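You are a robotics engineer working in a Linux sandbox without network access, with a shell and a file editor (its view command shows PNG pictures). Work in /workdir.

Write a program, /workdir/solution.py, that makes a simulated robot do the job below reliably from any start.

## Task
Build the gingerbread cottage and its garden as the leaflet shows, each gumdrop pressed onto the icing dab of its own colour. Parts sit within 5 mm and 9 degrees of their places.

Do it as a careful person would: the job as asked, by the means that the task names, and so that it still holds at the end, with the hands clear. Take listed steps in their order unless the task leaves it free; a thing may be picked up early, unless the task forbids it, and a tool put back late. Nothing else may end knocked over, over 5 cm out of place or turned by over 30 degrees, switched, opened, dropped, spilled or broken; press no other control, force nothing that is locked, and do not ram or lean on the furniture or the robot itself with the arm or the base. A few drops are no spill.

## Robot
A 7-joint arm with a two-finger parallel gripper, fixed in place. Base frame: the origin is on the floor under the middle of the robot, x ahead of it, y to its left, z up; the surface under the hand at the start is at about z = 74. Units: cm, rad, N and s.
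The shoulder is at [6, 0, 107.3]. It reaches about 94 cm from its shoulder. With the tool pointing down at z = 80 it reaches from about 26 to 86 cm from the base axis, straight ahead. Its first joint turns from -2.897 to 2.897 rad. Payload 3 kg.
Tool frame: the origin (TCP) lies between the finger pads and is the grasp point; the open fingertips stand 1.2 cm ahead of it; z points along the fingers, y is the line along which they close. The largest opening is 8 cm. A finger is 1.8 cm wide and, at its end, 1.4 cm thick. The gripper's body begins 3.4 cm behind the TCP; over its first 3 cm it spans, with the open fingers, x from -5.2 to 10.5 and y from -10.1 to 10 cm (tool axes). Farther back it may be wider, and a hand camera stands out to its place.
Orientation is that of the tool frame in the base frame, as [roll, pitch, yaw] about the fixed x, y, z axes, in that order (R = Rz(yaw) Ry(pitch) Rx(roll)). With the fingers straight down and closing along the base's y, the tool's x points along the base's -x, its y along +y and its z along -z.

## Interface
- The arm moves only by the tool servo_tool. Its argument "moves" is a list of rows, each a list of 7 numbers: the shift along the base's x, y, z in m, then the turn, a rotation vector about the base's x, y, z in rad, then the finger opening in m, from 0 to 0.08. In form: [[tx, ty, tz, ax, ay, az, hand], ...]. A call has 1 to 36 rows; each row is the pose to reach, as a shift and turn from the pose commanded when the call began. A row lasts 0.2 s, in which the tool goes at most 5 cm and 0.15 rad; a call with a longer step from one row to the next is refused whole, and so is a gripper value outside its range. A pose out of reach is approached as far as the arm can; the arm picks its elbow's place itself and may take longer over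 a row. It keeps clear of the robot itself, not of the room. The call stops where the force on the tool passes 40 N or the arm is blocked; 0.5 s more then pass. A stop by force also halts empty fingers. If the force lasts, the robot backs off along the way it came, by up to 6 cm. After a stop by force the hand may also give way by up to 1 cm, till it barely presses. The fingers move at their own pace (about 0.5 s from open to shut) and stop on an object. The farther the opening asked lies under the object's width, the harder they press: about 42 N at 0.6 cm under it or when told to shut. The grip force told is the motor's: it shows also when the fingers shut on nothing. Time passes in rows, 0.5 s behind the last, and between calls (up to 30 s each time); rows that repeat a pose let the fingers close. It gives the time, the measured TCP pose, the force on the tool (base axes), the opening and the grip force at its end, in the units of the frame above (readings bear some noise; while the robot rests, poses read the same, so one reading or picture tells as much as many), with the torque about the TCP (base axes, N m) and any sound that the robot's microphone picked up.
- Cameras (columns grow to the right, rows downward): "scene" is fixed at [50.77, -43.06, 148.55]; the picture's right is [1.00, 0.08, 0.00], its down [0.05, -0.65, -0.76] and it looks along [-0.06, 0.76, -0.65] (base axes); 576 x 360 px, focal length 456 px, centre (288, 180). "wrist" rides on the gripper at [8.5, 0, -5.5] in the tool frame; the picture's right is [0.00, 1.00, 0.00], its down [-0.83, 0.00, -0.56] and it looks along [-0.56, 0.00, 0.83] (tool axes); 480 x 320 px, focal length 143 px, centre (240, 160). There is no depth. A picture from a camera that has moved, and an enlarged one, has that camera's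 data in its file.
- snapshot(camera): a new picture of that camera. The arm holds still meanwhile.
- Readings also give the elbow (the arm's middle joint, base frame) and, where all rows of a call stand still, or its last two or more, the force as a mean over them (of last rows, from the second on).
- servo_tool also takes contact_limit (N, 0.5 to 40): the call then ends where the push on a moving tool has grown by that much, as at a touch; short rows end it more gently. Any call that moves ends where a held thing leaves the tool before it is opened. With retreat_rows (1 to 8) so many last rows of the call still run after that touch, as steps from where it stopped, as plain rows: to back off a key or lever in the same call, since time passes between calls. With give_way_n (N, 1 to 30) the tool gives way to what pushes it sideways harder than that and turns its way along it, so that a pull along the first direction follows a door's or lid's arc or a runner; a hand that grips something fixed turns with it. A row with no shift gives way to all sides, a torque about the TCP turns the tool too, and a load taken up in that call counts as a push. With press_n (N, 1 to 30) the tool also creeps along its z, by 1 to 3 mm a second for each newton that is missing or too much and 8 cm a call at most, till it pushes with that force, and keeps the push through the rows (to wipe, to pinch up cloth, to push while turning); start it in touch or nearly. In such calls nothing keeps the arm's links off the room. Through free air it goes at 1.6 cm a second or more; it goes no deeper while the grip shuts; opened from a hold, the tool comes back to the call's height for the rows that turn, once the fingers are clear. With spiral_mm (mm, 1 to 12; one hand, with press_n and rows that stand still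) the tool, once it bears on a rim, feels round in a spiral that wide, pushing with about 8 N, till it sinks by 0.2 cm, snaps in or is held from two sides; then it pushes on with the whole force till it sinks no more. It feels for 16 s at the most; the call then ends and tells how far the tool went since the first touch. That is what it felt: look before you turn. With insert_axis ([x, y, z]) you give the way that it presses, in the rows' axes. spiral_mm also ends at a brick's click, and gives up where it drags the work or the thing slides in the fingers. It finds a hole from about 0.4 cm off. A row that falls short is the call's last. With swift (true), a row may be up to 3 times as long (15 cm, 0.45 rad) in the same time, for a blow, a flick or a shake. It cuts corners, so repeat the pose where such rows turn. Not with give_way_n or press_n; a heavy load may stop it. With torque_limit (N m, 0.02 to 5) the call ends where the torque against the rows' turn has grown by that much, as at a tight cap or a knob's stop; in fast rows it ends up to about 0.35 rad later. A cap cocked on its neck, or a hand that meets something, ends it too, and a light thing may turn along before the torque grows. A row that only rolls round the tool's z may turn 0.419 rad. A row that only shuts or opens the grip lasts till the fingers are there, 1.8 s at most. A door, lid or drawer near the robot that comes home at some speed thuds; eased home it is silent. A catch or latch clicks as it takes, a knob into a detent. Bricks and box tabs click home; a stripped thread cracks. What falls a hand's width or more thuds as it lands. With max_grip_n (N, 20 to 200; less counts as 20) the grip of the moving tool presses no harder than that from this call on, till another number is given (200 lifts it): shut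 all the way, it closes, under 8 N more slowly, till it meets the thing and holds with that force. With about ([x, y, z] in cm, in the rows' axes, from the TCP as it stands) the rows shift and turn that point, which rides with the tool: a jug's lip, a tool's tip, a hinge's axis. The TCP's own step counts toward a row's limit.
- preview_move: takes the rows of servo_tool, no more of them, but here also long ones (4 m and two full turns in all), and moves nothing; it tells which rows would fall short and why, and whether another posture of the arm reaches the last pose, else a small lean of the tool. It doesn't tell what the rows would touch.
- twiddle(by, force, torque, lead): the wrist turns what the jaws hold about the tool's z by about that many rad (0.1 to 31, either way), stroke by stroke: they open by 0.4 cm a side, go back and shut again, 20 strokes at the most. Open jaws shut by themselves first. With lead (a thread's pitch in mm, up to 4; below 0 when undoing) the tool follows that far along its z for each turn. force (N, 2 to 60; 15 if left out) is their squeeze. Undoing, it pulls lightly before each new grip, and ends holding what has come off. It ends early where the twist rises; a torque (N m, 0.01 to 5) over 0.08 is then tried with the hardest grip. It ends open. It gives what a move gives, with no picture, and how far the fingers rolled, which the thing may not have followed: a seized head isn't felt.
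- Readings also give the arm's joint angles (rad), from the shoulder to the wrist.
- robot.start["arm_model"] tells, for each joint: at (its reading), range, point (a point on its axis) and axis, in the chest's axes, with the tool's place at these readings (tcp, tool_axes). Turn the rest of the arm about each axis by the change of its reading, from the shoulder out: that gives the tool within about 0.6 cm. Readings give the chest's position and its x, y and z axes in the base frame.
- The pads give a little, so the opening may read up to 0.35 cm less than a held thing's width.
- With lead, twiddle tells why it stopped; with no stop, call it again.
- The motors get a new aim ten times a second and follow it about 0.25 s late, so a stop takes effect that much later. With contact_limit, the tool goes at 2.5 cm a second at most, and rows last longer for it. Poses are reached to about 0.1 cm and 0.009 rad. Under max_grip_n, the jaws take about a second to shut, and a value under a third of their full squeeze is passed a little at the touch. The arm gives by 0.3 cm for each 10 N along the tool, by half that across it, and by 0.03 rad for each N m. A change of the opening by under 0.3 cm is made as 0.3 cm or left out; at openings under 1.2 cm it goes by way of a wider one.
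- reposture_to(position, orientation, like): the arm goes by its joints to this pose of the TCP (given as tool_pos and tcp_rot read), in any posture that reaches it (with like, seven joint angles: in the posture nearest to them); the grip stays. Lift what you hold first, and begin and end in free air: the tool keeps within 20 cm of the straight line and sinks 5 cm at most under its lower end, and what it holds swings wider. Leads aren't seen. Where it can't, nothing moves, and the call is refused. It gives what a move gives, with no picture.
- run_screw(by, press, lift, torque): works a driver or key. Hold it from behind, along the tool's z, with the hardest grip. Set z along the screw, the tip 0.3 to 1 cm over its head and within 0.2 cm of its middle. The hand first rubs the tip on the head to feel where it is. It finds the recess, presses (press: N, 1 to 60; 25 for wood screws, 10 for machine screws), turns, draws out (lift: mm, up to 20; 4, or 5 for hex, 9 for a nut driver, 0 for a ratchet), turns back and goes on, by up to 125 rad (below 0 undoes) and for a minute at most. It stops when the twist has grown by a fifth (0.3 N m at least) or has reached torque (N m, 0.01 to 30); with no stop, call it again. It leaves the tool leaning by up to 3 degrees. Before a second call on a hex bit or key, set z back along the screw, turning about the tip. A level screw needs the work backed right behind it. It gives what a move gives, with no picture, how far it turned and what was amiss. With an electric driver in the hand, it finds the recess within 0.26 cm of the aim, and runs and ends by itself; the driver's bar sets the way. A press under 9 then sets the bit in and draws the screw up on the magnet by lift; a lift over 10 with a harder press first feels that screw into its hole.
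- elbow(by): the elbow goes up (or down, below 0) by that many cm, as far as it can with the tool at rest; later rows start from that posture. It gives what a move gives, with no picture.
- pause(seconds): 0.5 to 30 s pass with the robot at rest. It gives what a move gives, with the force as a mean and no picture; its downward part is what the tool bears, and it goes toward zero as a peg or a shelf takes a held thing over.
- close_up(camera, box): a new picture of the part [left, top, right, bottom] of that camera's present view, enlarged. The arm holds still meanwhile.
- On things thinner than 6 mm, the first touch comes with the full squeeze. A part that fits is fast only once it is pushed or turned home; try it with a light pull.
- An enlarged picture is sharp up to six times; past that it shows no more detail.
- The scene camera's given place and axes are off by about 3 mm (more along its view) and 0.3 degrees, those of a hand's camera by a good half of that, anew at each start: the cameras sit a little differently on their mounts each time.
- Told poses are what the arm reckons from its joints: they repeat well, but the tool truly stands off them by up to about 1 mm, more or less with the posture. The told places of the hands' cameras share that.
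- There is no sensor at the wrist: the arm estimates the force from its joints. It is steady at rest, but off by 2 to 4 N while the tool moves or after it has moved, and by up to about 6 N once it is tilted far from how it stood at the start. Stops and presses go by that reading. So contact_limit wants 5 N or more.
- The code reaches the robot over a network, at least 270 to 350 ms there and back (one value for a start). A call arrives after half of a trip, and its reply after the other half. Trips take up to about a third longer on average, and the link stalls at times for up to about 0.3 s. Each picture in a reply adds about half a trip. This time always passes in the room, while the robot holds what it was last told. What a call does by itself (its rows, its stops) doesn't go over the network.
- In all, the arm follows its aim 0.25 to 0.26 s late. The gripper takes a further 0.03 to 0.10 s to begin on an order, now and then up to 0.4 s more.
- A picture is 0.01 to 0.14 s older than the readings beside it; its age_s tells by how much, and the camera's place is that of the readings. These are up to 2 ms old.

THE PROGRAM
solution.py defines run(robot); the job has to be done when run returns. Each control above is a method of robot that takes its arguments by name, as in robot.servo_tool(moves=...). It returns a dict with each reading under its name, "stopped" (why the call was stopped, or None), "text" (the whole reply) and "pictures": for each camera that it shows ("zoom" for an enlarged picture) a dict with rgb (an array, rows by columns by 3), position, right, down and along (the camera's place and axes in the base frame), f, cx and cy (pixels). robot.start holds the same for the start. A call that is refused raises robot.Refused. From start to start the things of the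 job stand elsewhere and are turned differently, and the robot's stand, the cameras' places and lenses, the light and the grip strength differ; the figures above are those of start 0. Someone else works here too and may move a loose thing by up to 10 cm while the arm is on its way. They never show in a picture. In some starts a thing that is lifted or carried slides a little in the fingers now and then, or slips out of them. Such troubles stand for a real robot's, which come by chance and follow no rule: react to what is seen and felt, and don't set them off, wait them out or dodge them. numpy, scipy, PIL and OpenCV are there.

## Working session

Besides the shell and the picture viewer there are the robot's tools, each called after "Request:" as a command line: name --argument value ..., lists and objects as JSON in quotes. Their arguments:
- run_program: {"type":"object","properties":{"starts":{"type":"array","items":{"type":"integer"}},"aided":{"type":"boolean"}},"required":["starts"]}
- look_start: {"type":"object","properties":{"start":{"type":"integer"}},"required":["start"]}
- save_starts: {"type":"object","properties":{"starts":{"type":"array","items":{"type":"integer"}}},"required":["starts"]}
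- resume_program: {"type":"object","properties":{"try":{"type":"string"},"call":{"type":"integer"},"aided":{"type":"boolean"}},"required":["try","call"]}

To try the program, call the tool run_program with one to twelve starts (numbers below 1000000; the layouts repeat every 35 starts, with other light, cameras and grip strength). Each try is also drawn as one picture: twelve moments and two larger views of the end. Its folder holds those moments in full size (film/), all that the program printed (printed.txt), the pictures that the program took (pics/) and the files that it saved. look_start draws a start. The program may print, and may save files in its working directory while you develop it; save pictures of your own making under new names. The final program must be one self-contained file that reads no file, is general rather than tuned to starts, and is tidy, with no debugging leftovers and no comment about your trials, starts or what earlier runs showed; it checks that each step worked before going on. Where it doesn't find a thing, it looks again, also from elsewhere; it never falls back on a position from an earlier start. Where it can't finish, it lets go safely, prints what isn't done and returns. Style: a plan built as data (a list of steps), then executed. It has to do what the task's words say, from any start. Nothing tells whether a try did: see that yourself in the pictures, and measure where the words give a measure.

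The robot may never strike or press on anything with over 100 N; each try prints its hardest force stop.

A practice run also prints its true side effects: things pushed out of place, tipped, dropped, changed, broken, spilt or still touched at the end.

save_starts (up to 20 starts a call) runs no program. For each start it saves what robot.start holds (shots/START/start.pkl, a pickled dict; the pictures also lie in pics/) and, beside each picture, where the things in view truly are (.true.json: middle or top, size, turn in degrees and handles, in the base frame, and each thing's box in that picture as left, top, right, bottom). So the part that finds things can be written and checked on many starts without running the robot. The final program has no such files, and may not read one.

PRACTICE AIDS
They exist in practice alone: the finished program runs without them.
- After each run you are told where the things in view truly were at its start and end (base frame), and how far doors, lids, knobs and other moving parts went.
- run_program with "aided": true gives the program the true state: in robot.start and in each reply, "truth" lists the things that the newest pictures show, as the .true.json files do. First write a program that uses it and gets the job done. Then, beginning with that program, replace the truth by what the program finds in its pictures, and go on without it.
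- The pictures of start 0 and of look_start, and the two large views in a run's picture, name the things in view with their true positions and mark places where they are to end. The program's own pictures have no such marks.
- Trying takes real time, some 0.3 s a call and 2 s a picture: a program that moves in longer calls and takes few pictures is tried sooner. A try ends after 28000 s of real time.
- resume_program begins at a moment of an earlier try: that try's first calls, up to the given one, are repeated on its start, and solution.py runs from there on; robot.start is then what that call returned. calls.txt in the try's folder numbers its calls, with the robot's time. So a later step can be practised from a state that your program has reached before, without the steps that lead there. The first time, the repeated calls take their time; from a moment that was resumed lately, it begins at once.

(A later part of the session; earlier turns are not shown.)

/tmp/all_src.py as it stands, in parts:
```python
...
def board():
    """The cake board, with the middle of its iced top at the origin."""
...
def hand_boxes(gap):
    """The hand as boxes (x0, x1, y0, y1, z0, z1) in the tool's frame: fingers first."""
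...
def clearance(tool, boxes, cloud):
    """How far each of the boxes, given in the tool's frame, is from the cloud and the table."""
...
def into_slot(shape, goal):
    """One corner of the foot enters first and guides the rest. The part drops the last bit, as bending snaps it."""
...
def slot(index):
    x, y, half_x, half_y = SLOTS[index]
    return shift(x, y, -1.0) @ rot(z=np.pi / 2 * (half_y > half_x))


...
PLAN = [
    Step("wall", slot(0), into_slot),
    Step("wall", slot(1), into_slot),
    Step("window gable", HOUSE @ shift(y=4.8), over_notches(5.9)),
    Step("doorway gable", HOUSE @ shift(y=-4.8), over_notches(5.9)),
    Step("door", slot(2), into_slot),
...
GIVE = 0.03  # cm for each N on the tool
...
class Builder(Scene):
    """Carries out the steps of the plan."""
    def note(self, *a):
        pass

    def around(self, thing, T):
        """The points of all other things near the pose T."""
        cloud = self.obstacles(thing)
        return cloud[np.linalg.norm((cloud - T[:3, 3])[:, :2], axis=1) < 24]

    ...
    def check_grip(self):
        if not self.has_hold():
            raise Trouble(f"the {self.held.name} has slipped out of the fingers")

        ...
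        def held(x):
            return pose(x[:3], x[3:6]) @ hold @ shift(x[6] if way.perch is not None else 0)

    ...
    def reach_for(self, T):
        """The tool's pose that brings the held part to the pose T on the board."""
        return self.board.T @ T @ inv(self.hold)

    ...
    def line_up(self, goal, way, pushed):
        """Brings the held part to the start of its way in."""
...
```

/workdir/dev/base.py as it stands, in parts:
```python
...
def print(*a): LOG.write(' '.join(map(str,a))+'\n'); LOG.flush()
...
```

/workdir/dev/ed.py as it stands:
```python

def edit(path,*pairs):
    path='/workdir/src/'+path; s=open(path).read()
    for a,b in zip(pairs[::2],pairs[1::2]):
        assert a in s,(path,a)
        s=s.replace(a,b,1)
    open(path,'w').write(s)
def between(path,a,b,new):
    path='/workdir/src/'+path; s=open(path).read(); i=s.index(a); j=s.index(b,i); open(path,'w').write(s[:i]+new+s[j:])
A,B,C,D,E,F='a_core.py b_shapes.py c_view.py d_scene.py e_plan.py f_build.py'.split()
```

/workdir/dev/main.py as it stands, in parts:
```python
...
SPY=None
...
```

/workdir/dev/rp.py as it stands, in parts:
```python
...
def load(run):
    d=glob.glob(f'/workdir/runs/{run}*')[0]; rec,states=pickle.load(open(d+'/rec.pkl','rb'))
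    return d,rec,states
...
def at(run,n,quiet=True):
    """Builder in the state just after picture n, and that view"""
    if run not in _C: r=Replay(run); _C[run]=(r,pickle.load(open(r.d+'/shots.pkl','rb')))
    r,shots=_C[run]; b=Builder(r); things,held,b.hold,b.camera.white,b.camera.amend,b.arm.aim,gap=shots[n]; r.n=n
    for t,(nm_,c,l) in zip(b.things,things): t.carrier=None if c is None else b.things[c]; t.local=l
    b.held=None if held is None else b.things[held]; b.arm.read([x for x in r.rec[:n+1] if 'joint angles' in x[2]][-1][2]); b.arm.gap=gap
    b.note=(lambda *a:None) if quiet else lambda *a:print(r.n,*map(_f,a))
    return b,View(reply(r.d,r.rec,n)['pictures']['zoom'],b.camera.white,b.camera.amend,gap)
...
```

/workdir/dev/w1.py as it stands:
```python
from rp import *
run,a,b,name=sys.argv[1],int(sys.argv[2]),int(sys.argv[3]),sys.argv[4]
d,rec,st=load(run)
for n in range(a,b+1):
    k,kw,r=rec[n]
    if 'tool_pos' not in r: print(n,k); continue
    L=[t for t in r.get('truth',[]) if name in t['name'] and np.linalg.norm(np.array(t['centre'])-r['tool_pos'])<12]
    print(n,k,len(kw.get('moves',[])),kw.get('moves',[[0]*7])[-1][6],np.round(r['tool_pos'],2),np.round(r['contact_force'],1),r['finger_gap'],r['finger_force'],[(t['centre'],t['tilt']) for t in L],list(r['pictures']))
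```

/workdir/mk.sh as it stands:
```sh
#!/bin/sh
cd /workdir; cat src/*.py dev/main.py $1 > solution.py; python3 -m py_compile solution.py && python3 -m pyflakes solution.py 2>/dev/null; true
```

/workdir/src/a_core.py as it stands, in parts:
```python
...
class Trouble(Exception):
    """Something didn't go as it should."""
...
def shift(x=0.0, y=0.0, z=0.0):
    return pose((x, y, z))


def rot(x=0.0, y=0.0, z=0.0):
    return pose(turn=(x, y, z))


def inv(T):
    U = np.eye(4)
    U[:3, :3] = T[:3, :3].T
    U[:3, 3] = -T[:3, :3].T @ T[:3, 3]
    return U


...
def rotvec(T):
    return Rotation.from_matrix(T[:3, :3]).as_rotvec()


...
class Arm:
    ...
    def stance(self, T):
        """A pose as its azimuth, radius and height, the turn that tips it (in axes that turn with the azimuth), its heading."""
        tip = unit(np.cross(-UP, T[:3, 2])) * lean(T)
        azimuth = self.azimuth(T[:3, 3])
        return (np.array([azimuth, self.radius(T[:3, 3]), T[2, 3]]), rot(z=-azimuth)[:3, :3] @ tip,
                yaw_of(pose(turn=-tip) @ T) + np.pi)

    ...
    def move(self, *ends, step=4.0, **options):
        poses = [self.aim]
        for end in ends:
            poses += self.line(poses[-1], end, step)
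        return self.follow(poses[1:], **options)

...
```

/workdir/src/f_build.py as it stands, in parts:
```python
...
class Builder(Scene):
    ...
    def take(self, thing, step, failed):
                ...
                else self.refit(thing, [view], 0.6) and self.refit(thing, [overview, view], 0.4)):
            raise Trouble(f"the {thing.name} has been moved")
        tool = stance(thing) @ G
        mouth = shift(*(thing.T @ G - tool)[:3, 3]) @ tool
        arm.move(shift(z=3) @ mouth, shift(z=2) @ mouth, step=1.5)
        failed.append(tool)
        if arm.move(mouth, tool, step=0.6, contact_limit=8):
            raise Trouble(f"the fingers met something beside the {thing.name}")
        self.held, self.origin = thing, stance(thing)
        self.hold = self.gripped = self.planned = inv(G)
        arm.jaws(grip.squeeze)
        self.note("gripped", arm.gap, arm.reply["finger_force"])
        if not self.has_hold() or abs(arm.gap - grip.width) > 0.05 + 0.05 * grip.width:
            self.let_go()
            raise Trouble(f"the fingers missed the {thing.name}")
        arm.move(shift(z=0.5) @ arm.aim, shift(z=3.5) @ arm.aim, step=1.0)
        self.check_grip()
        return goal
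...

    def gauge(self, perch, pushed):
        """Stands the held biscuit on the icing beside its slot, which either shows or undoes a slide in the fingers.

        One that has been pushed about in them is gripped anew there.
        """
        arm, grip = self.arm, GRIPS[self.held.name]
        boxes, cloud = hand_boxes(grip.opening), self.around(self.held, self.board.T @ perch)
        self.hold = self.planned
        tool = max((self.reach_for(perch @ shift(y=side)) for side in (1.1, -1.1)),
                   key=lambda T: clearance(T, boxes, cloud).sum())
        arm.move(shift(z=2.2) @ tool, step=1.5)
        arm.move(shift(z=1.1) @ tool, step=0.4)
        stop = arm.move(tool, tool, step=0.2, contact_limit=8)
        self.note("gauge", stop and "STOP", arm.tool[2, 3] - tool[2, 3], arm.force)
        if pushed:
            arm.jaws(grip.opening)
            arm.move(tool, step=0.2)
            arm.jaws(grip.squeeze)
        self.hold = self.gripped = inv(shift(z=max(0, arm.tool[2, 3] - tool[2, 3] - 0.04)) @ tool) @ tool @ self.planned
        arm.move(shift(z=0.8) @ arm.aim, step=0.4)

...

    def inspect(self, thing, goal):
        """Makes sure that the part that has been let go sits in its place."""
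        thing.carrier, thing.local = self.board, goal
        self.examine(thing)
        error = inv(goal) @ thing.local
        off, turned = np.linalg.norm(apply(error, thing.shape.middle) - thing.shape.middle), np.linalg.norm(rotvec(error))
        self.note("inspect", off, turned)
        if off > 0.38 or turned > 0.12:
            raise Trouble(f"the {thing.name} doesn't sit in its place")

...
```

Request:
run_program --starts '[111,112,113,114]' --aided true

```text
start 111: the program ran to its end; ended at 366 s after 201 calls; force stops 0; side effects: none; picture: runs/040_start111/film.png
truly, at the start (base frame, cm): iced cake board middle [70.0, 0.0, 75.1], turned -90.0 degrees; gingerbread side wall middle [74.9, 25.5, 78.2], turned -2.0 degrees; doorway gable middle [75.1, 33.1, 79.7], turned -2.0 degrees; gingerbread roof panel middle [57.9, 25.5, 75.0], turned -130.0 degrees; gingerbread fence middle [77.9, -20.6, 76.9], turned -3.0 degrees; gingerbread side wall middle [74.8, 21.7, 78.2], turned -2.0 degrees; window gable middle [75.0, 29.3, 79.7], turned -2.0 degrees; gingerbread roof panel middle [61.5, 51.3, 75.0], turned 39.0 degrees; gingerbread fence middle [77.7, -24.2, 76.9], turned -3.0 degrees; forked tree half middle [77.2, -35.0, 78.8], turned -3.0 degrees; pointed tree half middle [77.4, -31.4, 79.1], turned -3.0 degrees; red gingerbread door middle [77.6, -27.8, 77.3], turned -3.0 degrees; wafer roll middle [58.7, -18.9, 74.7], turned 99.0 degrees; red gumdrop middle [62.9, -30.2, 75.5], turned -71.0 degrees; yellow gumdrop middle [61.5, -39.4, 75.5], turned -123.0 degrees; green gumdrop middle [69.7, -24.8, 75.5], turned -116.0 degrees
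truly, at the end (base frame, cm): iced cake board middle [70.0, 0.0, 75.1], turned -90.0 degrees; gingerbread side wall middle [73.6, 0.3, 78.4], turned 180.0 degrees; doorway gable middle [75.1, 33.1, 79.7], turned -2.0 degrees; gingerbread roof panel middle [57.9, 25.5, 75.0], turned -130.0 degrees; gingerbread fence middle [60.5, -1.2, 77.1], turned -90.0 degrees; gingerbread side wall middle [73.5, 8.7, 78.4], turned 0.0 degrees; window gable middle [75.0, 29.3, 79.7], turned -2.0 degrees; gingerbread roof panel middle [61.5, 51.3, 75.0], turned 39.0 degrees; gingerbread fence middle [60.5, 10.0, 77.1], turned 90.0 degrees; forked tree half middle [75.5, -9.0, 79.0], turned -91.0 degrees; pointed tree half middle [77.4, -31.4, 79.1], turned -3.0 degrees; red gingerbread door middle [66.6, 6.1, 77.5], turned 0.0 degrees; wafer roll middle [58.7, -18.9, 74.7], turned 99.0 degrees; red gumdrop middle [62.9, -30.2, 75.5], turned -71.0 degrees; yellow gumdrop middle [61.5, -39.4, 75.5], turned -123.0 degrees; green gumdrop middle [69.7, -24.8, 75.5], turned -116.0 degrees

start 112: the program ran to its end; ended at 168 s after 88 calls; force stops 0; side effects: gb wall1 broken; picture: runs/040_start112/film.png
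truly, at the start (base frame, cm): iced cake board middle [42.8, 43.3, 75.1], turned -51.0 degrees; gingerbread side wall middle [24.8, 60.1, 78.2], turned 39.0 degrees; doorway gable middle [20.1, 66.0, 79.7], turned 39.0 degrees; gingerbread roof panel middle [-1.6, 68.9, 75.0], turned -123.0 degrees; gingerbread fence middle [67.7, 30.5, 76.9], turned 41.0 degrees; gingerbread side wall middle [27.2, 57.1, 78.2], turned 39.0 degrees; window gable middle [22.4, 63.0, 79.7], turned 39.0 degrees; gingerbread roof panel middle [13.4, 79.7, 75.0], turned -24.0 degrees; gingerbread fence middle [70.1, 27.8, 76.9], turned 41.0 degrees; forked tree half middle [77.2, 19.6, 78.8], turned 41.0 degrees; pointed tree half middle [74.8, 22.4, 79.1], turned 41.0 degrees; red gingerbread door middle [72.5, 25.1, 77.3], turned 41.0 degrees; wafer roll middle [77.1, 8.7, 74.7], turned 158.0 degrees; red gumdrop middle [69.1, 3.1, 75.0], turned -178.0 degrees; yellow gumdrop middle [37.1, 25.6, 75.0], turned -160.0 degrees; green gumdrop middle [56.9, 13.6, 75.5], turned -89.0 degrees
truly, at the end (base frame, cm): iced cake board middle [42.8, 43.3, 75.1], turned -51.0 degrees; gingerbread side wall middle [24.8, 60.1, 78.2], turned 39.0 degrees; doorway gable middle [20.1, 66.0, 79.7], turned 39.0 degrees; gingerbread roof panel middle [-1.6, 68.9, 75.0], turned -123.0 degrees; gingerbread fence middle [67.7, 30.5, 76.9], turned 41.0 degrees; gingerbread side wall middle [74.6, -1948.1, -5996.6], turned 39.0 degrees; window gable middle [22.4, 63.0, 79.7], turned 39.0 degrees; gingerbread roof panel middle [13.4, 79.7, 75.0], turned -24.0 degrees; gingerbread fence middle [70.1, 27.8, 76.9], turned 41.0 degrees; forked tree half middle [77.2, 19.6, 78.8], turned 41.0 degrees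; pointed tree half middle [74.8, 22.4, 79.1], turned 41.0 degrees; red gingerbread door middle [72.5, 25.1, 77.3], turned 41.0 degrees; wafer roll middle [77.1, 8.7, 74.7], turned 158.0 degrees; red gumdrop middle [69.1, 3.1, 75.0], turned -178.0 degrees; yellow gumdrop middle [37.1, 25.6, 75.0], turned -160.0 degrees; green gumdrop middle [56.9, 13.6, 75.5], turned -89.0 degrees
Stopped because the wall isn't where it should be. Not done: wall, wall, door, forked tree, fence, fence.

start 113: the program ran to its end; ended at 192 s after 87 calls; force stops 0; side effects: gb wall1 broken; picture: runs/040_start113/film.png
truly, at the start (base frame, cm): iced cake board middle [52.5, 47.0, 75.1], turned -41.0 degrees; gingerbread side wall middle [39.8, 69.0, 78.2], turned 47.0 degrees; doorway gable middle [34.3, 74.2, 79.7], turned 47.0 degrees; gingerbread roof panel middle [21.1, 51.2, 75.0], turned 78.0 degrees; gingerbread fence middle [69.8, 32.5, 76.9], turned 40.0 degrees; gingerbread side wall middle [42.5, 66.3, 78.2], turned 47.0 degrees; window gable middle [37.0, 71.6, 79.7], turned 47.0 degrees; gingerbread roof panel middle [17.7, 82.7, 75.0], turned 156.0 degrees; gingerbread fence middle [72.1, 29.8, 76.9], turned 40.0 degrees; forked tree half middle [79.0, 21.5, 78.8], turned 40.0 degrees; pointed tree half middle [76.7, 24.3, 79.1], turned 40.0 degrees; red gingerbread door middle [74.4, 27.0, 77.3], turned 40.0 degrees; wafer roll middle [78.0, 35.0, 74.7], turned 46.0 degrees; red gumdrop middle [58.7, 15.0, 75.0], turned 66.0 degrees; yellow gumdrop middle [53.8, 12.9, 75.0], turned 153.0 degrees; green gumdrop middle [65.9, 4.6, 75.0], turned 110.0 degrees
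truly, at the end (base frame, cm): iced cake board middle [52.5, 47.0, 75.1], turned -41.0 degrees; gingerbread side wall middle [39.8, 69.0, 78.2], turned 47.0 degrees; doorway gable middle [34.3, 74.2, 79.7], turned 47.0 degrees; gingerbread roof panel middle [21.1, 51.2, 75.0], turned 78.0 degrees; gingerbread fence middle [69.8, 32.5, 76.9], turned 40.0 degrees; gingerbread side wall middle [81.7, -1948.1, -5996.6], turned 49.0 degrees; window gable middle [37.0, 71.6, 79.7], turned 47.0 degrees; gingerbread roof panel middle [17.7, 82.7, 75.0], turned 156.0 degrees; gingerbread fence middle [72.1, 29.8, 76.9], turned 40.0 degrees; forked tree half middle [79.0, 21.5, 78.8], turned 40.0 degrees; pointed tree half middle [76.7, 24.3, 79.1], turned 40.0 degrees; red gingerbread door middle [74.4, 27.0, 77.3], turned 40.0 degrees; wafer roll middle [78.0, 35.0, 74.7], turned 46.0 degrees; red gumdrop middle [58.7, 15.0, 75.0], turned 66.0 degrees; yellow gumdrop middle [53.8, 12.9, 75.0], turned 153.0 degrees; green gumdrop middle [65.9, 4.6, 75.0], turned 110.0 degrees
Stopped because the wall isn't where it should be. Not done: wall, wall, door, forked tree, fence, fence.

start 114: the program ran to its end; ended at 793 s after 472 calls; force stops 0; side effects: none; picture: runs/040_start114/film.png
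truly, at the start (base frame, cm): iced cake board middle [49.2, 38.4, 75.1], turned -140.0 degrees; gingerbread side wall middle [36.0, 62.7, 78.2], turned 12.0 degrees; doorway gable middle [34.4, 70.2, 79.7], turned 12.0 degrees; gingerbread roof panel middle [24.6, 45.1, 75.0], turned 49.0 degrees; gingerbread fence middle [71.2, 31.5, 76.9], turned 42.0 degrees; gingerbread side wall middle [36.8, 59.0, 78.2], turned 12.0 degrees; window gable middle [35.2, 66.5, 79.7], turned 12.0 degrees; gingerbread roof panel middle [11.3, 70.8, 75.0], turned 83.0 degrees; gingerbread fence middle [73.6, 28.8, 76.9], turned 42.0 degrees; forked tree half middle [80.8, 20.7, 78.8], turned 42.0 degrees; pointed tree half middle [78.4, 23.4, 79.1], turned 42.0 degrees; red gingerbread door middle [76.0, 26.1, 77.3], turned 42.0 degrees; wafer roll middle [76.1, 5.2, 75.0], turned -175.0 degrees; red gumdrop middle [72.1, 16.8, 75.5], turned 9.0 degrees; yellow gumdrop middle [83.4, 29.6, 75.0], turned 139.0 degrees; green gumdrop middle [86.5, 12.9, 75.0], turned 75.0 degrees
truly, at the end (base frame, cm): iced cake board middle [50.8, 35.1, 75.1], turned -148.0 degrees; gingerbread side wall middle [52.9, 32.3, 78.4], turned -58.0 degrees; doorway gable middle [34.4, 70.2, 79.7], turned 12.0 degrees; gingerbread roof panel middle [24.6, 45.1, 75.0], turned 49.0 degrees; gingerbread fence middle [44.7, 42.5, 77.1], turned -148.0 degrees; gingerbread side wall middle [60.1, 36.7, 78.4], turned 122.0 degrees; window gable middle [35.2, 66.5, 79.7], turned 12.0 degrees; gingerbread roof panel middle [11.3, 70.8, 75.0], turned 83.0 degrees; gingerbread fence middle [54.2, 48.4, 77.1], turned -148.0 degrees; forked tree half middle [46.1, 25.6, 79.0], turned 32.0 degrees; pointed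 tree half middle [78.4, 23.4, 79.1], turned 42.0 degrees; red gingerbread door middle [54.1, 41.2, 77.5], turned 123.0 degrees; wafer roll middle [76.1, 5.2, 75.0], turned -175.0 degrees; red gumdrop middle [72.1, 16.8, 75.5], turned 9.0 degrees; yellow gumdrop middle [83.4, 29.6, 75.0], turned 139.0 degrees; green gumdrop middle [86.5, 12.9, 75.0], turned 75.0 degrees
```

```bash
cd /workdir/dev && python3 sum.py 040; python3 s1.py 040 | cut -c1-500; grep -h " stage " ../runs/040*/log.txt | awk '{printf "%.2f ", $4}'
```

```text
040_start111: |17 wal es |42 wal es |68 doo es |93 for es.72ees |135 fen es.66es |173 fen es END 201
040_start112: |17 wal eS.43g0.24<45  heard: crash><48 wall has slipped out of fingers><58 wall isn't where it should be><65 wall isn't where it should be><72 wall isn't where it should be><79 wall isn't where it should be><86 wall isn't where it should be> END 88
   PRINTED: Stopped because the wall isn't where it should be. Not done: wall, wall, door, forked tree, fence, fence.
040_start113: |17 wal eS.55<45  heard: crash><48 wall has slipped out of fingers><57 wall isn't where it should be><64 wall isn't where it should be><71 wall isn't where it should be><78 wall isn't where it should be><85 wall isn't where it should be> END 87
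   PRINTED: Stopped because the wall isn't where it should be. Not done: wall, wall, door, forked tree, fence, fence.
040_start114: |17 wal es.39es |55 wal es.46es |93 doo es.30eees.48eees.40ees.30eeS.39<191 door doesn't go into its place>es.28eeeS.75g0.14eeeS.79es.36eeS.31<292 door doesn't go into its place>g0.19es.36ees |341 for es |366 fen g0.36ees.25eees |417 fen g0.10es.15(0.55 r0.18)<442 fence doesn't sit in its place>es END 472
040_start111  [fence 167(3):z-0.18,x-0.03,t0]
040_start112 
040_start113 
040_start114  [door 167(15):z0.23,x-0.22,t-1] [door 251(9):z0.27,x-0.09,t0 272(15):z-0.14,x0.07,t-3 285(17):z0.31,x0.04,t0] [fence 379(0):z-0.35,x0.18,t-4 386(1):z-0.06,x0.01,t0 407(7):z0.15,x-0.31,t0]
-0.02 0.05 -0.07 0.72 -0.01 0.66 0.04 0.05 0.43 0.55 0.39 0.01 0.46 0.01 0.30 0.48 0.40 0.30 0.39 0.28 0.75 0.79 0.36 0.31 0.36 0.02 -0.03 0.25 0.03 0.15 -0.02 
```

```bash
cd /workdir/dev && python3 w1.py 040_start112 36 46 wall; python3 w1.py 040_start113 36 46 wall; python3 w1.py 040_start114 36 46 wall; awk '$1>=93 && $1<=192' ../runs/040_start114/log.txt | cut -c1-150 | grep -v "spot\|refit small\|choose"
```

```text
36 close_up
37 close_up
38 servo_tool 11 0.0046 [39.98 52.69 82.85] [-0.3 -1.4 -0.9] 0.58 7.0 [([40.2, 52.7, 79.5], 0)] []
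39 servo_tool 3 0.0046 [40.02 52.67 84.46] [ 1.3 -0.8 -2.7] 0.58 7.0 [([40.2, 52.6, 81.1], 0)] []
40 servo_tool 1 0.0046 [39.18 53.17 85.41] [ 1.9 -0.6 -3.4] 0.58 7.1 [([39.4, 53.2, 82.0], 1)] []
41 servo_tool 3 0.0046 [39.19 53.18 84.31] [ 0.2 -2.2  1.4] 0.58 6.5 [([39.4, 53.2, 80.9], 1)] []
42 servo_tool 7 0.0046 [39.19 53.19 83.36] [ 0.9 -2.3  2.8] 0.58 6.1 [([39.4, 53.2, 79.5], 0)] []
43 servo_tool 1 0.015 [39.18 53.19 83.36] [ 1.8 -1.4 -0.7] 1.47 0.1 [([39.5, 53.0, 79.5], 4)] []
44 servo_tool 1 0.015 [39.18 53.19 83.36] [ 1.8 -1.4 -0.7] 1.47 0.1 [([39.5, 53.0, 79.5], 4)] []
45 servo_tool 1 0.0046 [39.18 53.19 83.36] [ 1.8 -1.4 -0.6] 0.38 0.0 [] []
46 servo_tool 2 0.0046 [39.18 53.22 84.01] [ 2.1  0.6 -2.2] 0.38 0.0 [] []
36 close_up
37 close_up
38 servo_tool 11 0.0046 [48.3  55.55 82.94] [ 0.  -1.1 -0.4] 0.58 7.5 [([48.3, 55.7, 79.5], 0)] []
39 servo_tool 3 0.0046 [48.29 55.55 84.31] [ 0.  -1.5 -3.2] 0.58 7.0 [([48.3, 55.7, 80.8], 1)] []
40 servo_tool 1 0.0046 [47.66 55.97 85.31] [ 1.6 -1.5 -1.4] 0.58 6.8 [([47.6, 56.1, 81.8], 0)] []
41 servo_tool 3 0.0046 [47.65 56.01 84.2 ] [ 0.7 -1.  -0.2] 0.58 7.1 [([47.6, 56.1, 80.7], 0)] []
42 servo_tool 7 0.0046 [47.63 55.99 83.13] [-0.6 -0.6  0.1] 0.58 7.6 [([47.6, 56.1, 79.6], 0)] []
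43 servo_tool 1 0.015 [47.65 55.99 83.14] [-0.4 -0.7  0.1] 1.48 0.1 [([47.6, 56.1, 79.5], 0)] []
44 servo_tool 1 0.015 [47.64 55.99 83.13] [-0.5 -0.7  0.1] 1.48 0.1 [([47.6, 56.1, 79.5], 0)] []
45 servo_tool 1 0.0046 [47.64 55.99 83.13] [-0.4 -0.7  0.1] 0.41 0.0 [] []
46 servo_tool 2 0.0046 [47.66 55.98 83.99] [-0.5  0.2 -2.6] 0.41 0.0 [] []
36 close_up
37 close_up
38 servo_tool 11 0.0046 [58.39 41.37 82.68] [ 0.8 -2.5  4. ] 0.59 3.8 [([58.5, 41.2, 79.5], 0)] []
39 servo_tool 4 0.0046 [58.33 41.33 84.35] [ 1.4 -1.3 -2.4] 0.59 4.1 [([58.4, 41.2, 81.1], 0)] []
40 servo_tool 1 0.0046 [59.06 41.95 85.31] [ 1.5 -1.1 -2. ] 0.59 4.1 [([59.1, 41.8, 82.1], 0)] []
41 servo_tool 3 0.0046 [59.07 41.94 84.23] [ 0.7 -1.5  0.1] 0.59 4.0 [([59.1, 41.8, 81.0], 0)] []
42 servo_tool 7 0.0046 [59.01 41.91 83.11] [ 1.4 -0.5 -0.6] 0.59 3.7 [([59.1, 41.7, 79.9], 0)] []
43 servo_tool 1 0.015 [59.01 41.91 83.13] [ 1.4 -0.5 -0.1] 1.49 0.0 [([59.2, 41.8, 79.5], 2)] []
44 servo_tool 1 0.015 [59.01 41.91 83.12] [ 1.5 -0.5 -0.4] 1.49 0.0 [([59.1, 41.8, 79.5], 1)] []
45 servo_tool 1 0.0046 [59.02 41.91 83.12] [ 1.5 -0.5 -0.3] 0.59 4.4 [([59.1, 41.8, 79.5], 0)] []
46 servo_tool 2 0.0046 [59.05 41.98 83.88] [ 1.6  0.2 -1.2] 0.59 4.3 [([59.1, 41.8, 80.2], 0)] []
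93 refit board 0.975 [0.024 -0.003 -0.013] [0.0 -0.0 0.0]
93 examine 0.994 [0.077 0.011 -0.001] [-0.001 -0.004 -0.005]
93 inspect 0.065 0.006
93 === STEP door clock 176.0
99 refit door 1.0 [0.021 -0.1 -0.002] [0.001 0.0 0.002]
102 gripped 0.59 3.6
105 refit board 0.858 [-0.062 -0.007 -0.02] [-0.0 0.001 0.003]
105 sight True 0.0 1.0 [0.0 -0.013 -0.001] [-0.002 0.001 -0.001 0.006]
108 gauge None 0.024 [1.2 -1.9 0.0]
113 refit board 0.991 [0.058 -0.049 -0.03] [-0.0 0.0 -0.0]
113 sight True 0.0 0.981 [0.0 -0.007 -0.0] [-0.001 -0.0 -0.001 0.005]
113 entry [0.051 0.091 -0.005] 0.111
114 stage None 0.304 3.5 [0.118 0.002 -0.184]
118 gauge None 0.046 [1.5 -2.7 0.2]
126 refit board 0.95 [0.06 0.205 -0.017] [-0.0 0.0 -0.003]
126 sight True 0.0 0.99 [-0.001 -0.014 0.003] [-0.002 -0.003 -0.001 -0.146]
126 entry [-0.598 0.096 0.097] 0.617
130 refit board 0.812 [0.018 0.381 -0.035] [0.0 -0.0 -0.002]
130 sight True 0.0 1.0 [-0.001 -0.011 0.005] [-0.001 -0.004 -0.0 -0.138]
130 entry [-0.204 -0.057 -0.141] 0.256
134 refit board 0.869 [0.018 0.061 0.031] [0.0 -0.0 -0.003]
134 sight True 0.0 1.0 [-0.001 -0.013 0.005] [-0.0 -0.005 -0.001 -0.141]
134 entry [-0.041 -0.029 -0.052] 0.074
135 stage None 0.477 4.5 [0.161 -0.043 -0.321]
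139 gauge None -0.019 [1.3 0.2 0.3]
147 refit board 0.676 [0.123 0.14 -0.026] [0.0 -0.0 -0.004]
147 sight True 0.0 1.0 [-0.001 -0.01 0.002] [-0.006 -0.003 -0.001 -0.245]
147 entry [-0.466 0.073 -0.011] 0.485
151 refit board 0.748 [0.004 0.296 -0.031] [0.0 -0.0 -0.003]
151 sight True 0.0 1.0 [-0.001 -0.01 -0.0] [-0.005 -0.001 -0.001 -0.26]
151 entry [-0.319 0.037 -0.017] 0.34
155 refit board 0.723 [-0.0 0.213 -0.008] [0.0 -0.0 -0.002]
155 sight True 0.0 1.0 [-0.001 -0.008 0.001] [-0.004 -0.002 -0.001 -0.257]
155 entry [-0.235 0.028 0.003] 0.246
156 stage None 0.397 5.2 [0.293 -0.038 -0.199]
160 gauge None -0.08 [0.9 -2.1 1.0]
168 refit board 0.703 [-0.034 0.088 0.0] [0.0 -0.0 -0.002]
168 sight True 0.0 0.966 [-0.002 -0.013 -0.003] [0.004 -0.001 -0.0 -0.546]
168 entry [-0.603 -0.043 -0.053] 0.608
172 refit board 0.719 [0.022 0.05 0.004] [0.0 -0.0 -0.003]
172 sight True 0.0 1.0 [-0.002 -0.019 -0.005] [0.0 0.001 -0.001 -0.585]
172 entry [-0.068 0.032 -0.031] 0.082
173 stage None 0.303 2.6 [0.078 -0.034 -0.215]
177 gauge None 0.028 [2.3 -0.8 1.6]
185 refit board 0.74 [0.002 -0.015 -0.009] [0.0 -0.0 -0.003]
185 sight True 0.0 1.0 [-0.001 -0.012 -0.008] [-0.001 0.002 -0.001 -0.55]
185 entry [-0.562 0.029 -0.031] 0.571
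189 refit board 0.723 [0.022 0.011 0.03] [0.0 -0.0 -0.003]
189 sight True 0.0 0.958 [-0.001 -0.009 -0.007] [-0.001 0.002 -0.001 -0.545]
189 entry [-0.004 -0.07 -0.02] 0.073
190 STOP stopped in row 11: the force on the tool changed by as much as was asked; the commanded pose now lie [0.8, -0.6, 0.0]
190 stage STOP 0.388 -0.7 [0.292 -0.037 -0.349]
191 trouble the door doesn't go into its place
```

```bash
cd /workdir/dev && cat > w2.py <<'EOF'
from rp import *
run,a,b,name=sys.argv[1],int(sys.argv[2]),int(sys.argv[3]),sys.argv[4]
d,rec,st=load(run)
for n in range(a,b+1):
    k,kw,r=rec[n]
    if 'tool_pos' not in r: continue
    L=[t for t in r.get('truth',[]) if name in t['name'] and np.linalg.norm(np.array(t['centre'])-r['tool_pos'])<12]
    B=[t for t in r.get('truth',[]) if 'board' in t['name']]
    print(n,len(kw.get('moves',[])),np.round(r['tool_pos'],2),np.round(r['contact_force'],1),r['finger_gap'],[(t['centre'],t['tilt']) for t in L],[(t['centre'][:2],t['yaw']) for t in B])
EOF
python3 w2.py 040_start114 105 135 door; grep "choose door" ../runs/040_start114/log.txt; python3 v1.py 040_start114 105 112 113 125 126 129 133 134
```

```text
106 4 [50.74 44.83 83.82] [ 2.  -2.   0.1] 0.59 [([51.2, 44.2, 80.8], 0)] [([49.2, 38.3], -140.0)]
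107 3 [50.7  44.87 82.68] [ 0.8 -1.1 -1. ] 0.59 [([51.1, 44.3, 79.7], 0)] [([49.2, 38.3], -140.0)]
108 7 [50.7  44.87 81.6 ] [ 1.2 -1.9  0. ] 0.59 [([51.2, 44.3, 78.6], 0)] [([49.2, 38.3], -140.0)]
109 2 [50.71 44.87 82.38] [ 0.7 -1.8 -1.1] 0.59 [([51.2, 44.3, 79.4], 0)] [([49.2, 38.3], -140.0)]
110 2 [52.16 44.84 82.76] [-0.2  0.2 -0.5] 0.59 [([52.2, 44.8, 79.6], 12)] [([49.2, 38.3], -140.0)]
111 2 [52.16 44.83 82.14] [ 1.  -0.4  0.6] 0.59 [([52.2, 44.8, 79.0], 12)] [([49.2, 38.3], -140.0)]
114 11 [51.51 45.52 81.05] [ 0.9 -1.1  4.1] 0.59 [([51.9, 45.1, 78.6], 0)] [([49.2, 38.3], -140.0)]
115 3 [51.48 45.49 82.6 ] [ 2.1 -2.  -3.4] 0.59 [([51.8, 45.0, 80.1], 0)] [([49.2, 38.3], -140.0)]
116 2 [52.13 46.16 83.76] [ 0.2 -2.4 -0.8] 0.59 [([52.5, 45.7, 81.3], 0)] [([49.2, 38.3], -140.0)]
117 3 [52.15 46.18 82.73] [ 0.1 -0.6 -0.9] 0.59 [([52.5, 45.7, 80.2], 0)] [([49.2, 38.3], -140.0)]
118 7 [52.13 46.14 81.6 ] [ 1.5 -2.7  0.2] 0.59 [([52.5, 45.7, 79.1], 0)] [([49.2, 38.3], -140.0)]
119 1 [52.13 46.14 81.61] [ 1.6 -2.6  0.4] 1.28 [([52.5, 45.7, 78.6], 1)] [([49.2, 38.3], -140.0)]
120 1 [52.13 46.14 81.61] [ 1.6 -2.6  0.3] 1.28 [([52.5, 45.7, 78.6], 1)] [([49.2, 38.3], -140.0)]
121 1 [52.13 46.14 81.61] [ 1.6 -2.7  0.5] 0.59 [([52.5, 45.7, 78.6], 0)] [([49.2, 38.3], -140.0)]
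122 2 [52.14 46.14 82.36] [ 1.   0.5 -2.3] 0.59 [([52.5, 45.7, 79.3], 0)] [([49.2, 38.3], -140.0)]
123 2 [51.92 44.87 82.93] [ 0.3  4.4 -1.3] 0.59 [([51.8, 45.0, 79.8], 13)] [([49.3, 38.2], -141.0)]
124 2 [51.84 44.84 82.37] [-1.9  1.1  3.5] 0.59 [([51.7, 44.9, 79.3], 13)] [([49.3, 38.1], -141.0)]
127 1 [52.13 44.39 82.64] [-0.8  2.7 -0.7] 0.59 [([52.0, 44.5, 79.5], 13)] [([49.5, 37.8], -141.0)]
128 2 [52.22 44.14 81.99] [ 0.3 -0.7 -1.4] 0.59 [([52.1, 44.2, 78.9], 13)] [([49.6, 37.7], -142.0)]
131 1 [52.38 44.01 82.68] [ 0.7 -0.6 -1.9] 0.59 [([52.3, 44.1, 79.6], 13)] [([49.6, 37.7], -142.0)]
132 2 [52.38 44.01 82.09] [ 1.2 -0.1  0.5] 0.59 [([52.3, 44.1, 79.0], 13)] [([49.6, 37.7], -142.0)]
135 11 [51.89 44.71 81.19] [ 1.  -1.7  5. ] 0.59 [([52.3, 44.2, 78.5], 2)] [([49.6, 37.7], -142.0)]
95 choose door 1.691 [-0.645 0.0 5.547] 0.149 0.989
200 choose door 2.487 [-0.645 0.0 5.547] 0.149 0.989
301 choose door 3.657 [-0.645 0.0 5.547] 0.149 0.989
```

View /workdir/pics/m.png

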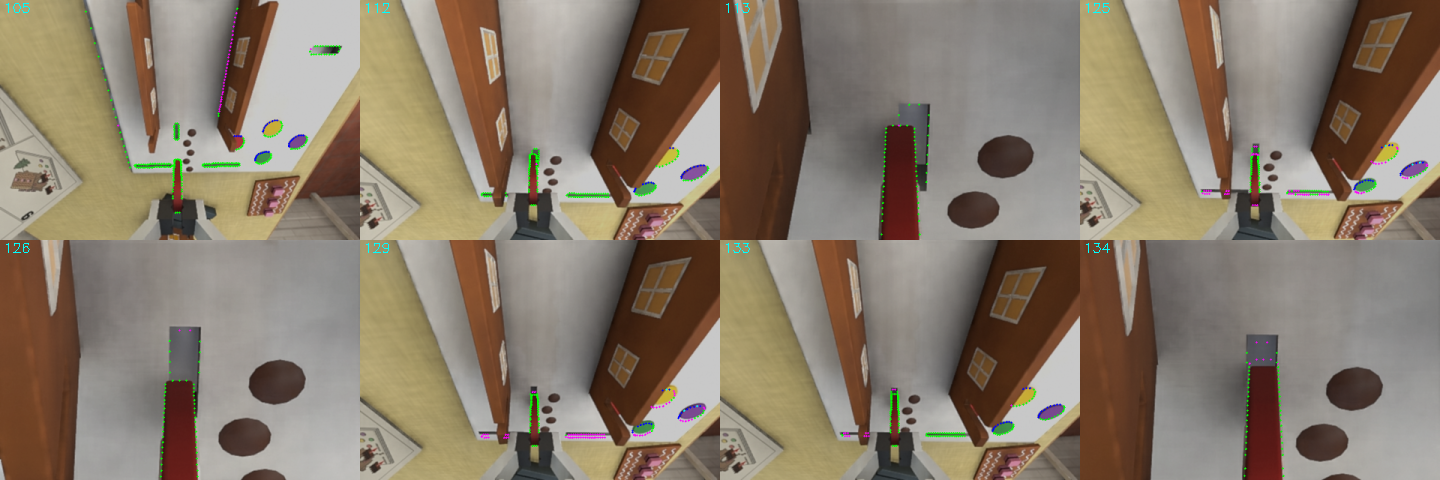

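```bash
cd /workdir/dev && cat > w3.py <<'EOF'
from rp import *
np.set_printoptions(precision=2,suppress=True,linewidth=200)
b,v=at('040_start114',105)
for k in (0,1):
  goal=slot(2)@rot(z=np.pi*k); 
  if abs(rotvec(b.reach_for(goal)@inv(b.arm.aim))[2])>1: continue
  way=into_slot(b.held.shape,goal); cloud=b.around(b.held,b.board.T@goal)
  for nm_,T in [('+',way.perch@shift(y=1.1)),('-',way.perch@shift(y=-1.1)),('entry',way.entry),('goal',goal)]:
    print(nm_,T[:3,3],clearance(b.reach_for(T),hand_boxes(1.3),cloud))
EOF
python3 w3.py
```

```text
+ [-7.2 -3.4  0. ] [0.1  1.85 0.55 2.61 1.14 3.   1.72 3.   3.   3.   3.   3.   3.   3.  ]
- [-5.  -3.4  0. ] [1.35 2.35 1.1  2.03 1.26 1.92 1.73 2.07 3.   3.   3.   3.   3.   3.  ]
entry [-6.1  -3.67  0.61] [0.25 2.95 0.9  3.   1.5  3.   2.08 3.   3.   3.   3.   3.   3.   3.  ]
goal [-6.1 -3.4 -1. ] [0.28 2.95 0.29 3.   0.36 2.67 0.77 2.38 2.23 3.   3.   3.   3.   3.  ]
```

```bash
cd /workdir/dev && cat > e_tmp.py <<'EOF'
from ed import *
between(F,'    def gauge(self','    def inspect','''    def sink(self, depth):
        """Takes note that the part hangs lower in the fingers by depth."""
        tool = self.arm.aim
        self.hold = self.gripped = inv(tool) @ shift(z=-depth) @ tool @ self.gripped

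    def gauge(self, perch):
        """Stands the held biscuit on the icing beside its slot, which either shows or undoes a slide in the fingers."""
        arm, cloud = self.arm, self.around(self.held, self.board.T @ perch)
        self.hold = self.gripped
        tool = max((self.reach_for(perch @ shift(y=side)) for side in (1.0, -1.0)),
                   key=lambda T: clearance(T, hand_boxes(arm.gap), cloud).min())
        arm.move(shift(z=2.2) @ tool, step=1.5)
        arm.move(shift(z=1.1) @ tool, step=0.4)
        stop = arm.move(tool, tool, step=0.2, contact_limit=8)
        self.note("gauge", stop and "STOP", arm.tool[2, 3] - tool[2, 3], arm.force)
        self.sink(max(0, arm.tool[2, 3] - tool[2, 3] - 0.04))
        arm.move(shift(z=0.8) @ arm.aim, step=0.4)

    def seat(self, goal, step):
        """Brings the held part into its place, anew and a little to the side if it meets something on the way."""
        arm = self.arm
        for count, nudge in enumerate(NUDGES):
            way = step.way(self.held.shape, goal @ shift(y=nudge))
            if way.perch is not None:
                self.gauge(way.perch)
            self.line_up(goal, way, pushed=count > 0)
            free, start, tools = arm.force[2], arm.aim, [self.reach_for(T) for T in way.descent for _ in range(2)]
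            stop = arm.move(*tools, step=0.4, contact_limit=9)
            self.check_grip()
            short = arm.tool[2, 3] - tools[-1][2, 3] + GIVE * max(0, arm.force[2] - free)
            self.note("stage", stop and "STOP", short, arm.force[2] - free, (inv(tools[-1]) @ arm.tool)[:3, 3])
            if short < (0.7 if way.perch is None else 0.125):
                return
            if way.perch is not None:
                self.sink(min(0, arm.tool[2, 3] - self.reach_for(way.perch)[2, 3]))
            arm.move(shift(z=max(0, start[2, 3] + 0.4 - arm.aim[2, 3])) @ arm.aim, step=0.6)
        raise Trouble(f"the {self.held.name} doesn't go into its place")

''')
edit(F,'self.held, self.origin = thing, stance(thing)\n        self.hold = self.gripped = self.planned = inv(G)','self.held, self.hold, self.gripped, self.origin = thing, inv(G), inv(G), stance(thing)')
EOF
python3 e_tmp.py; cat > x_miss.py <<'EOF'

NUDGES=(0.17,0,0,0.05,-0.05)
PLAN[:]=[PLAN[k] for k in (0,1,2,3,4,8,10,11)]
_seat=Builder.seat
def _seat2(self,goal,step):
    global NUDGES
    NUDGES=(0,0,.05,-.05) if step.way is not into_slot else ((.17 if SPY.n%2 else -.17),0,0,.05,-.05)
    return _seat(self,goal,step)
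Builder.seat=_seat2
EOF
cd .. && ./mk.sh dev/x_miss.py
```

```text
(no output)
```

Request:
run_program --starts '[112,113,114]' --aided true

```text
start 112: the program ran to its end; ended at 457 s after 242 calls; force stops 0; side effects: gb door broken; picture: runs/041_start112/film.png
truly, at the start (base frame, cm): iced cake board middle [42.8, 43.3, 75.1], turned -51.0 degrees; gingerbread side wall middle [24.8, 60.1, 78.2], turned 39.0 degrees; doorway gable middle [20.1, 66.0, 79.7], turned 39.0 degrees; gingerbread roof panel middle [-1.6, 68.9, 75.0], turned -123.0 degrees; gingerbread fence middle [67.7, 30.5, 76.9], turned 41.0 degrees; gingerbread side wall middle [27.2, 57.1, 78.2], turned 39.0 degrees; window gable middle [22.4, 63.0, 79.7], turned 39.0 degrees; gingerbread roof panel middle [13.4, 79.7, 75.0], turned -24.0 degrees; gingerbread fence middle [70.1, 27.8, 76.9], turned 41.0 degrees; forked tree half middle [77.2, 19.6, 78.8], turned 41.0 degrees; pointed tree half middle [74.8, 22.4, 79.1], turned 41.0 degrees; red gingerbread door middle [72.5, 25.1, 77.3], turned 41.0 degrees; wafer roll middle [77.1, 8.7, 74.7], turned 158.0 degrees; red gumdrop middle [69.1, 3.1, 75.0], turned -178.0 degrees; yellow gumdrop middle [37.1, 25.6, 75.0], turned -160.0 degrees; green gumdrop middle [56.9, 13.6, 75.5], turned -89.0 degrees
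truly, at the end (base frame, cm): iced cake board middle [42.8, 43.3, 75.1], turned -51.0 degrees; gingerbread side wall middle [45.4, 45.8, 78.5], turned -140.0 degrees; doorway gable middle [39.0, 46.0, 80.9], turned -51.0 degrees; gingerbread roof panel middle [-1.6, 68.9, 75.0], turned -123.0 degrees; gingerbread fence middle [67.7, 30.5, 76.9], turned 41.0 degrees; gingerbread side wall middle [40.0, 52.3, 78.5], turned -140.0 degrees; window gable middle [46.4, 52.1, 80.9], turned -51.0 degrees; gingerbread roof panel middle [13.4, 79.7, 75.0], turned -24.0 degrees; gingerbread fence middle [70.1, 27.8, 76.9], turned 41.0 degrees; forked tree half middle [77.2, 19.6, 78.8], turned 41.0 degrees; pointed tree half middle [74.8, 22.4, 79.1], turned 41.0 degrees; red gingerbread door middle [-350.3, -2373.1, -5997.7], turned -140.0 degrees; wafer roll middle [77.1, 8.7, 74.7], turned 158.0 degrees; red gumdrop middle [69.1, 3.1, 75.0], turned -178.0 degrees; yellow gumdrop middle [37.1, 25.6, 75.0], turned -160.0 degrees; green gumdrop middle [56.9, 13.6, 75.5], turned -89.0 degrees
Stopped because the door isn't where it should be. Not done: door, forked tree, fence, fence.

start 113: the program ran to its end; ended at 502 s after 260 calls; force stops 0; side effects: none; picture: runs/041_start113/film.png
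truly, at the start (base frame, cm): iced cake board middle [52.5, 47.0, 75.1], turned -41.0 degrees; gingerbread side wall middle [39.8, 69.0, 78.2], turned 47.0 degrees; doorway gable middle [34.3, 74.2, 79.7], turned 47.0 degrees; gingerbread roof panel middle [21.1, 51.2, 75.0], turned 78.0 degrees; gingerbread fence middle [69.8, 32.5, 76.9], turned 40.0 degrees; gingerbread side wall middle [42.5, 66.3, 78.2], turned 47.0 degrees; window gable middle [37.0, 71.6, 79.7], turned 47.0 degrees; gingerbread roof panel middle [17.7, 82.7, 75.0], turned 156.0 degrees; gingerbread fence middle [72.1, 29.8, 76.9], turned 40.0 degrees; forked tree half middle [79.0, 21.5, 78.8], turned 40.0 degrees; pointed tree half middle [76.7, 24.3, 79.1], turned 40.0 degrees; red gingerbread door middle [74.4, 27.0, 77.3], turned 40.0 degrees; wafer roll middle [78.0, 35.0, 74.7], turned 46.0 degrees; red gumdrop middle [58.7, 15.0, 75.0], turned 66.0 degrees; yellow gumdrop middle [53.8, 12.9, 75.0], turned 153.0 degrees; green gumdrop middle [65.9, 4.6, 75.0], turned 110.0 degrees
truly, at the end (base frame, cm): iced cake board middle [52.6, 46.9, 75.1], turned -41.0 degrees; gingerbread side wall middle [54.6, 49.8, 78.4], turned 49.0 degrees; doorway gable middle [48.3, 49.0, 80.9], turned -41.0 degrees; gingerbread roof panel middle [21.1, 51.2, 75.0], turned 78.0 degrees; gingerbread fence middle [47.2, 38.9, 77.1], turned 139.0 degrees; gingerbread side wall middle [48.3, 55.3, 78.4], turned 49.0 degrees; window gable middle [54.6, 56.2, 80.9], turned 139.0 degrees; gingerbread roof panel middle [17.7, 82.7, 75.0], turned 156.0 degrees; gingerbread fence middle [38.8, 46.3, 77.1], turned -41.0 degrees; forked tree half middle [63.0, 45.3, 79.0], turned -40.0 degrees; pointed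 tree half middle [76.7, 24.3, 79.1], turned 40.0 degrees; red gingerbread door middle [45.7, 48.3, 77.5], turned 49.0 degrees; wafer roll middle [78.0, 35.0, 74.7], turned 46.0 degrees; red gumdrop middle [58.7, 15.0, 75.0], turned 66.0 degrees; yellow gumdrop middle [53.8, 12.9, 75.0], turned 153.0 degrees; green gumdrop middle [65.9, 4.6, 75.0], turned 110.0 degrees

start 114: the program ran to its end; ended at 386 s after 198 calls; force stops 0; side effects: none; picture: runs/041_start114/film.png
truly, at the start (base frame, cm): iced cake board middle [49.2, 38.4, 75.1], turned -140.0 degrees; gingerbread side wall middle [36.0, 62.7, 78.2], turned 12.0 degrees; doorway gable middle [34.4, 70.2, 79.7], turned 12.0 degrees; gingerbread roof panel middle [24.6, 45.1, 75.0], turned 49.0 degrees; gingerbread fence middle [71.2, 31.5, 76.9], turned 42.0 degrees; gingerbread side wall middle [36.8, 59.0, 78.2], turned 12.0 degrees; window gable middle [35.2, 66.5, 79.7], turned 12.0 degrees; gingerbread roof panel middle [11.3, 70.8, 75.0], turned 83.0 degrees; gingerbread fence middle [73.6, 28.8, 76.9], turned 42.0 degrees; forked tree half middle [80.8, 20.7, 78.8], turned 42.0 degrees; pointed tree half middle [78.4, 23.4, 79.1], turned 42.0 degrees; red gingerbread door middle [76.0, 26.1, 77.3], turned 42.0 degrees; wafer roll middle [76.1, 5.2, 75.0], turned -175.0 degrees; red gumdrop middle [72.1, 16.8, 75.5], turned 9.0 degrees; yellow gumdrop middle [83.4, 29.6, 75.0], turned 139.0 degrees; green gumdrop middle [86.5, 12.9, 75.0], turned 75.0 degrees
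truly, at the end (base frame, cm): iced cake board middle [49.2, 38.4, 75.1], turned -140.0 degrees; gingerbread side wall middle [51.6, 35.9, 78.4], turned -50.0 degrees; doorway gable middle [51.8, 42.3, 80.9], turned 40.0 degrees; gingerbread roof panel middle [24.6, 45.1, 75.0], turned 49.0 degrees; gingerbread fence middle [71.2, 31.5, 76.9], turned 42.0 degrees; gingerbread side wall middle [58.1, 41.3, 78.4], turned -50.0 degrees; window gable middle [57.9, 34.9, 80.9], turned 40.0 degrees; gingerbread roof panel middle [11.3, 70.8, 75.0], turned 83.0 degrees; gingerbread fence middle [73.6, 28.8, 76.9], turned 42.0 degrees; forked tree half middle [80.8, 20.7, 78.8], turned 42.0 degrees; pointed tree half middle [78.4, 23.4, 79.1], turned 42.0 degrees; red gingerbread door middle [49.8, 43.3, 76.3], turned 123.0 degrees; wafer roll middle [76.1, 5.2, 75.0], turned -175.0 degrees; red gumdrop middle [72.1, 16.8, 75.5], turned 9.0 degrees; yellow gumdrop middle [83.4, 29.6, 75.0], turned 139.0 degrees; green gumdrop middle [86.5, 12.9, 75.0], turned 75.0 degrees
Stopped because the door isn't where it should be. Not done: door, forked tree, fence, fence.
```

```bash
cd /workdir/dev && python3 sum.py 041; python3 s1.py 041 | cut -c1-500; grep -h " stage " ../runs/041*/log.txt | awk '{printf "%.2f ", $4}'
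```

```text
041_start112: |17 wal <27 STOP  the held thing left the tool; t><27 wall has slipped out of fingers>eS.51es |69 wal es(0.59 r0.08)<95 wall doesn't sit in its place>es |123 win es |143 doo es |163 doo g0.15eeS.50e<199  heard: crash>s<205 door isn't where it should be><212 door isn't where it should be><219 door isn't where it should be><226 door isn't where it should be><233 door isn't where it should be><240 door isn't where it should be> END 242
   PRINTED: Stopped because the door isn't where it should be. Not done: door, forked tree, fence, fence.
041_start113: |17 wal eS.59es |52 wal es |77 win es |98 doo es |118 doo eS.50es |153 for eS.65es.74es |198 fen es |223 fen g0.10eS.55g0.11es END 260
041_start114: |17 wal es |42 wal <52 STOP  the held thing left the tool; t><52 wall has slipped out of fingers>eS.54es |92 win es |113 doo eS.56 |134 doo es<161 door isn't where it should be><168 door isn't where it should be><175 door isn't where it should be><182 door isn't where it should be><189 door isn't where it should be><196 door isn't where it should be> END 198
   PRINTED: Stopped because the door isn't where it should be. Not done: door, forked tree, fence, fence.
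041_start112  [wall 63(3):z0.18,x0.20,t-1] [door 197(5):z0.40,x0.60,t6]
041_start113 
041_start114  [doorwa 125(0):z-1.77,x0.00,t0]
0.51 0.00 0.08 0.05 0.10 0.01 0.50 -0.03 0.59 -0.01 0.04 0.02 -0.01 0.50 -0.04 0.65 0.74 0.02 0.03 0.55 -0.05 0.00 0.54 0.01 0.01 0.56 0.09 
```

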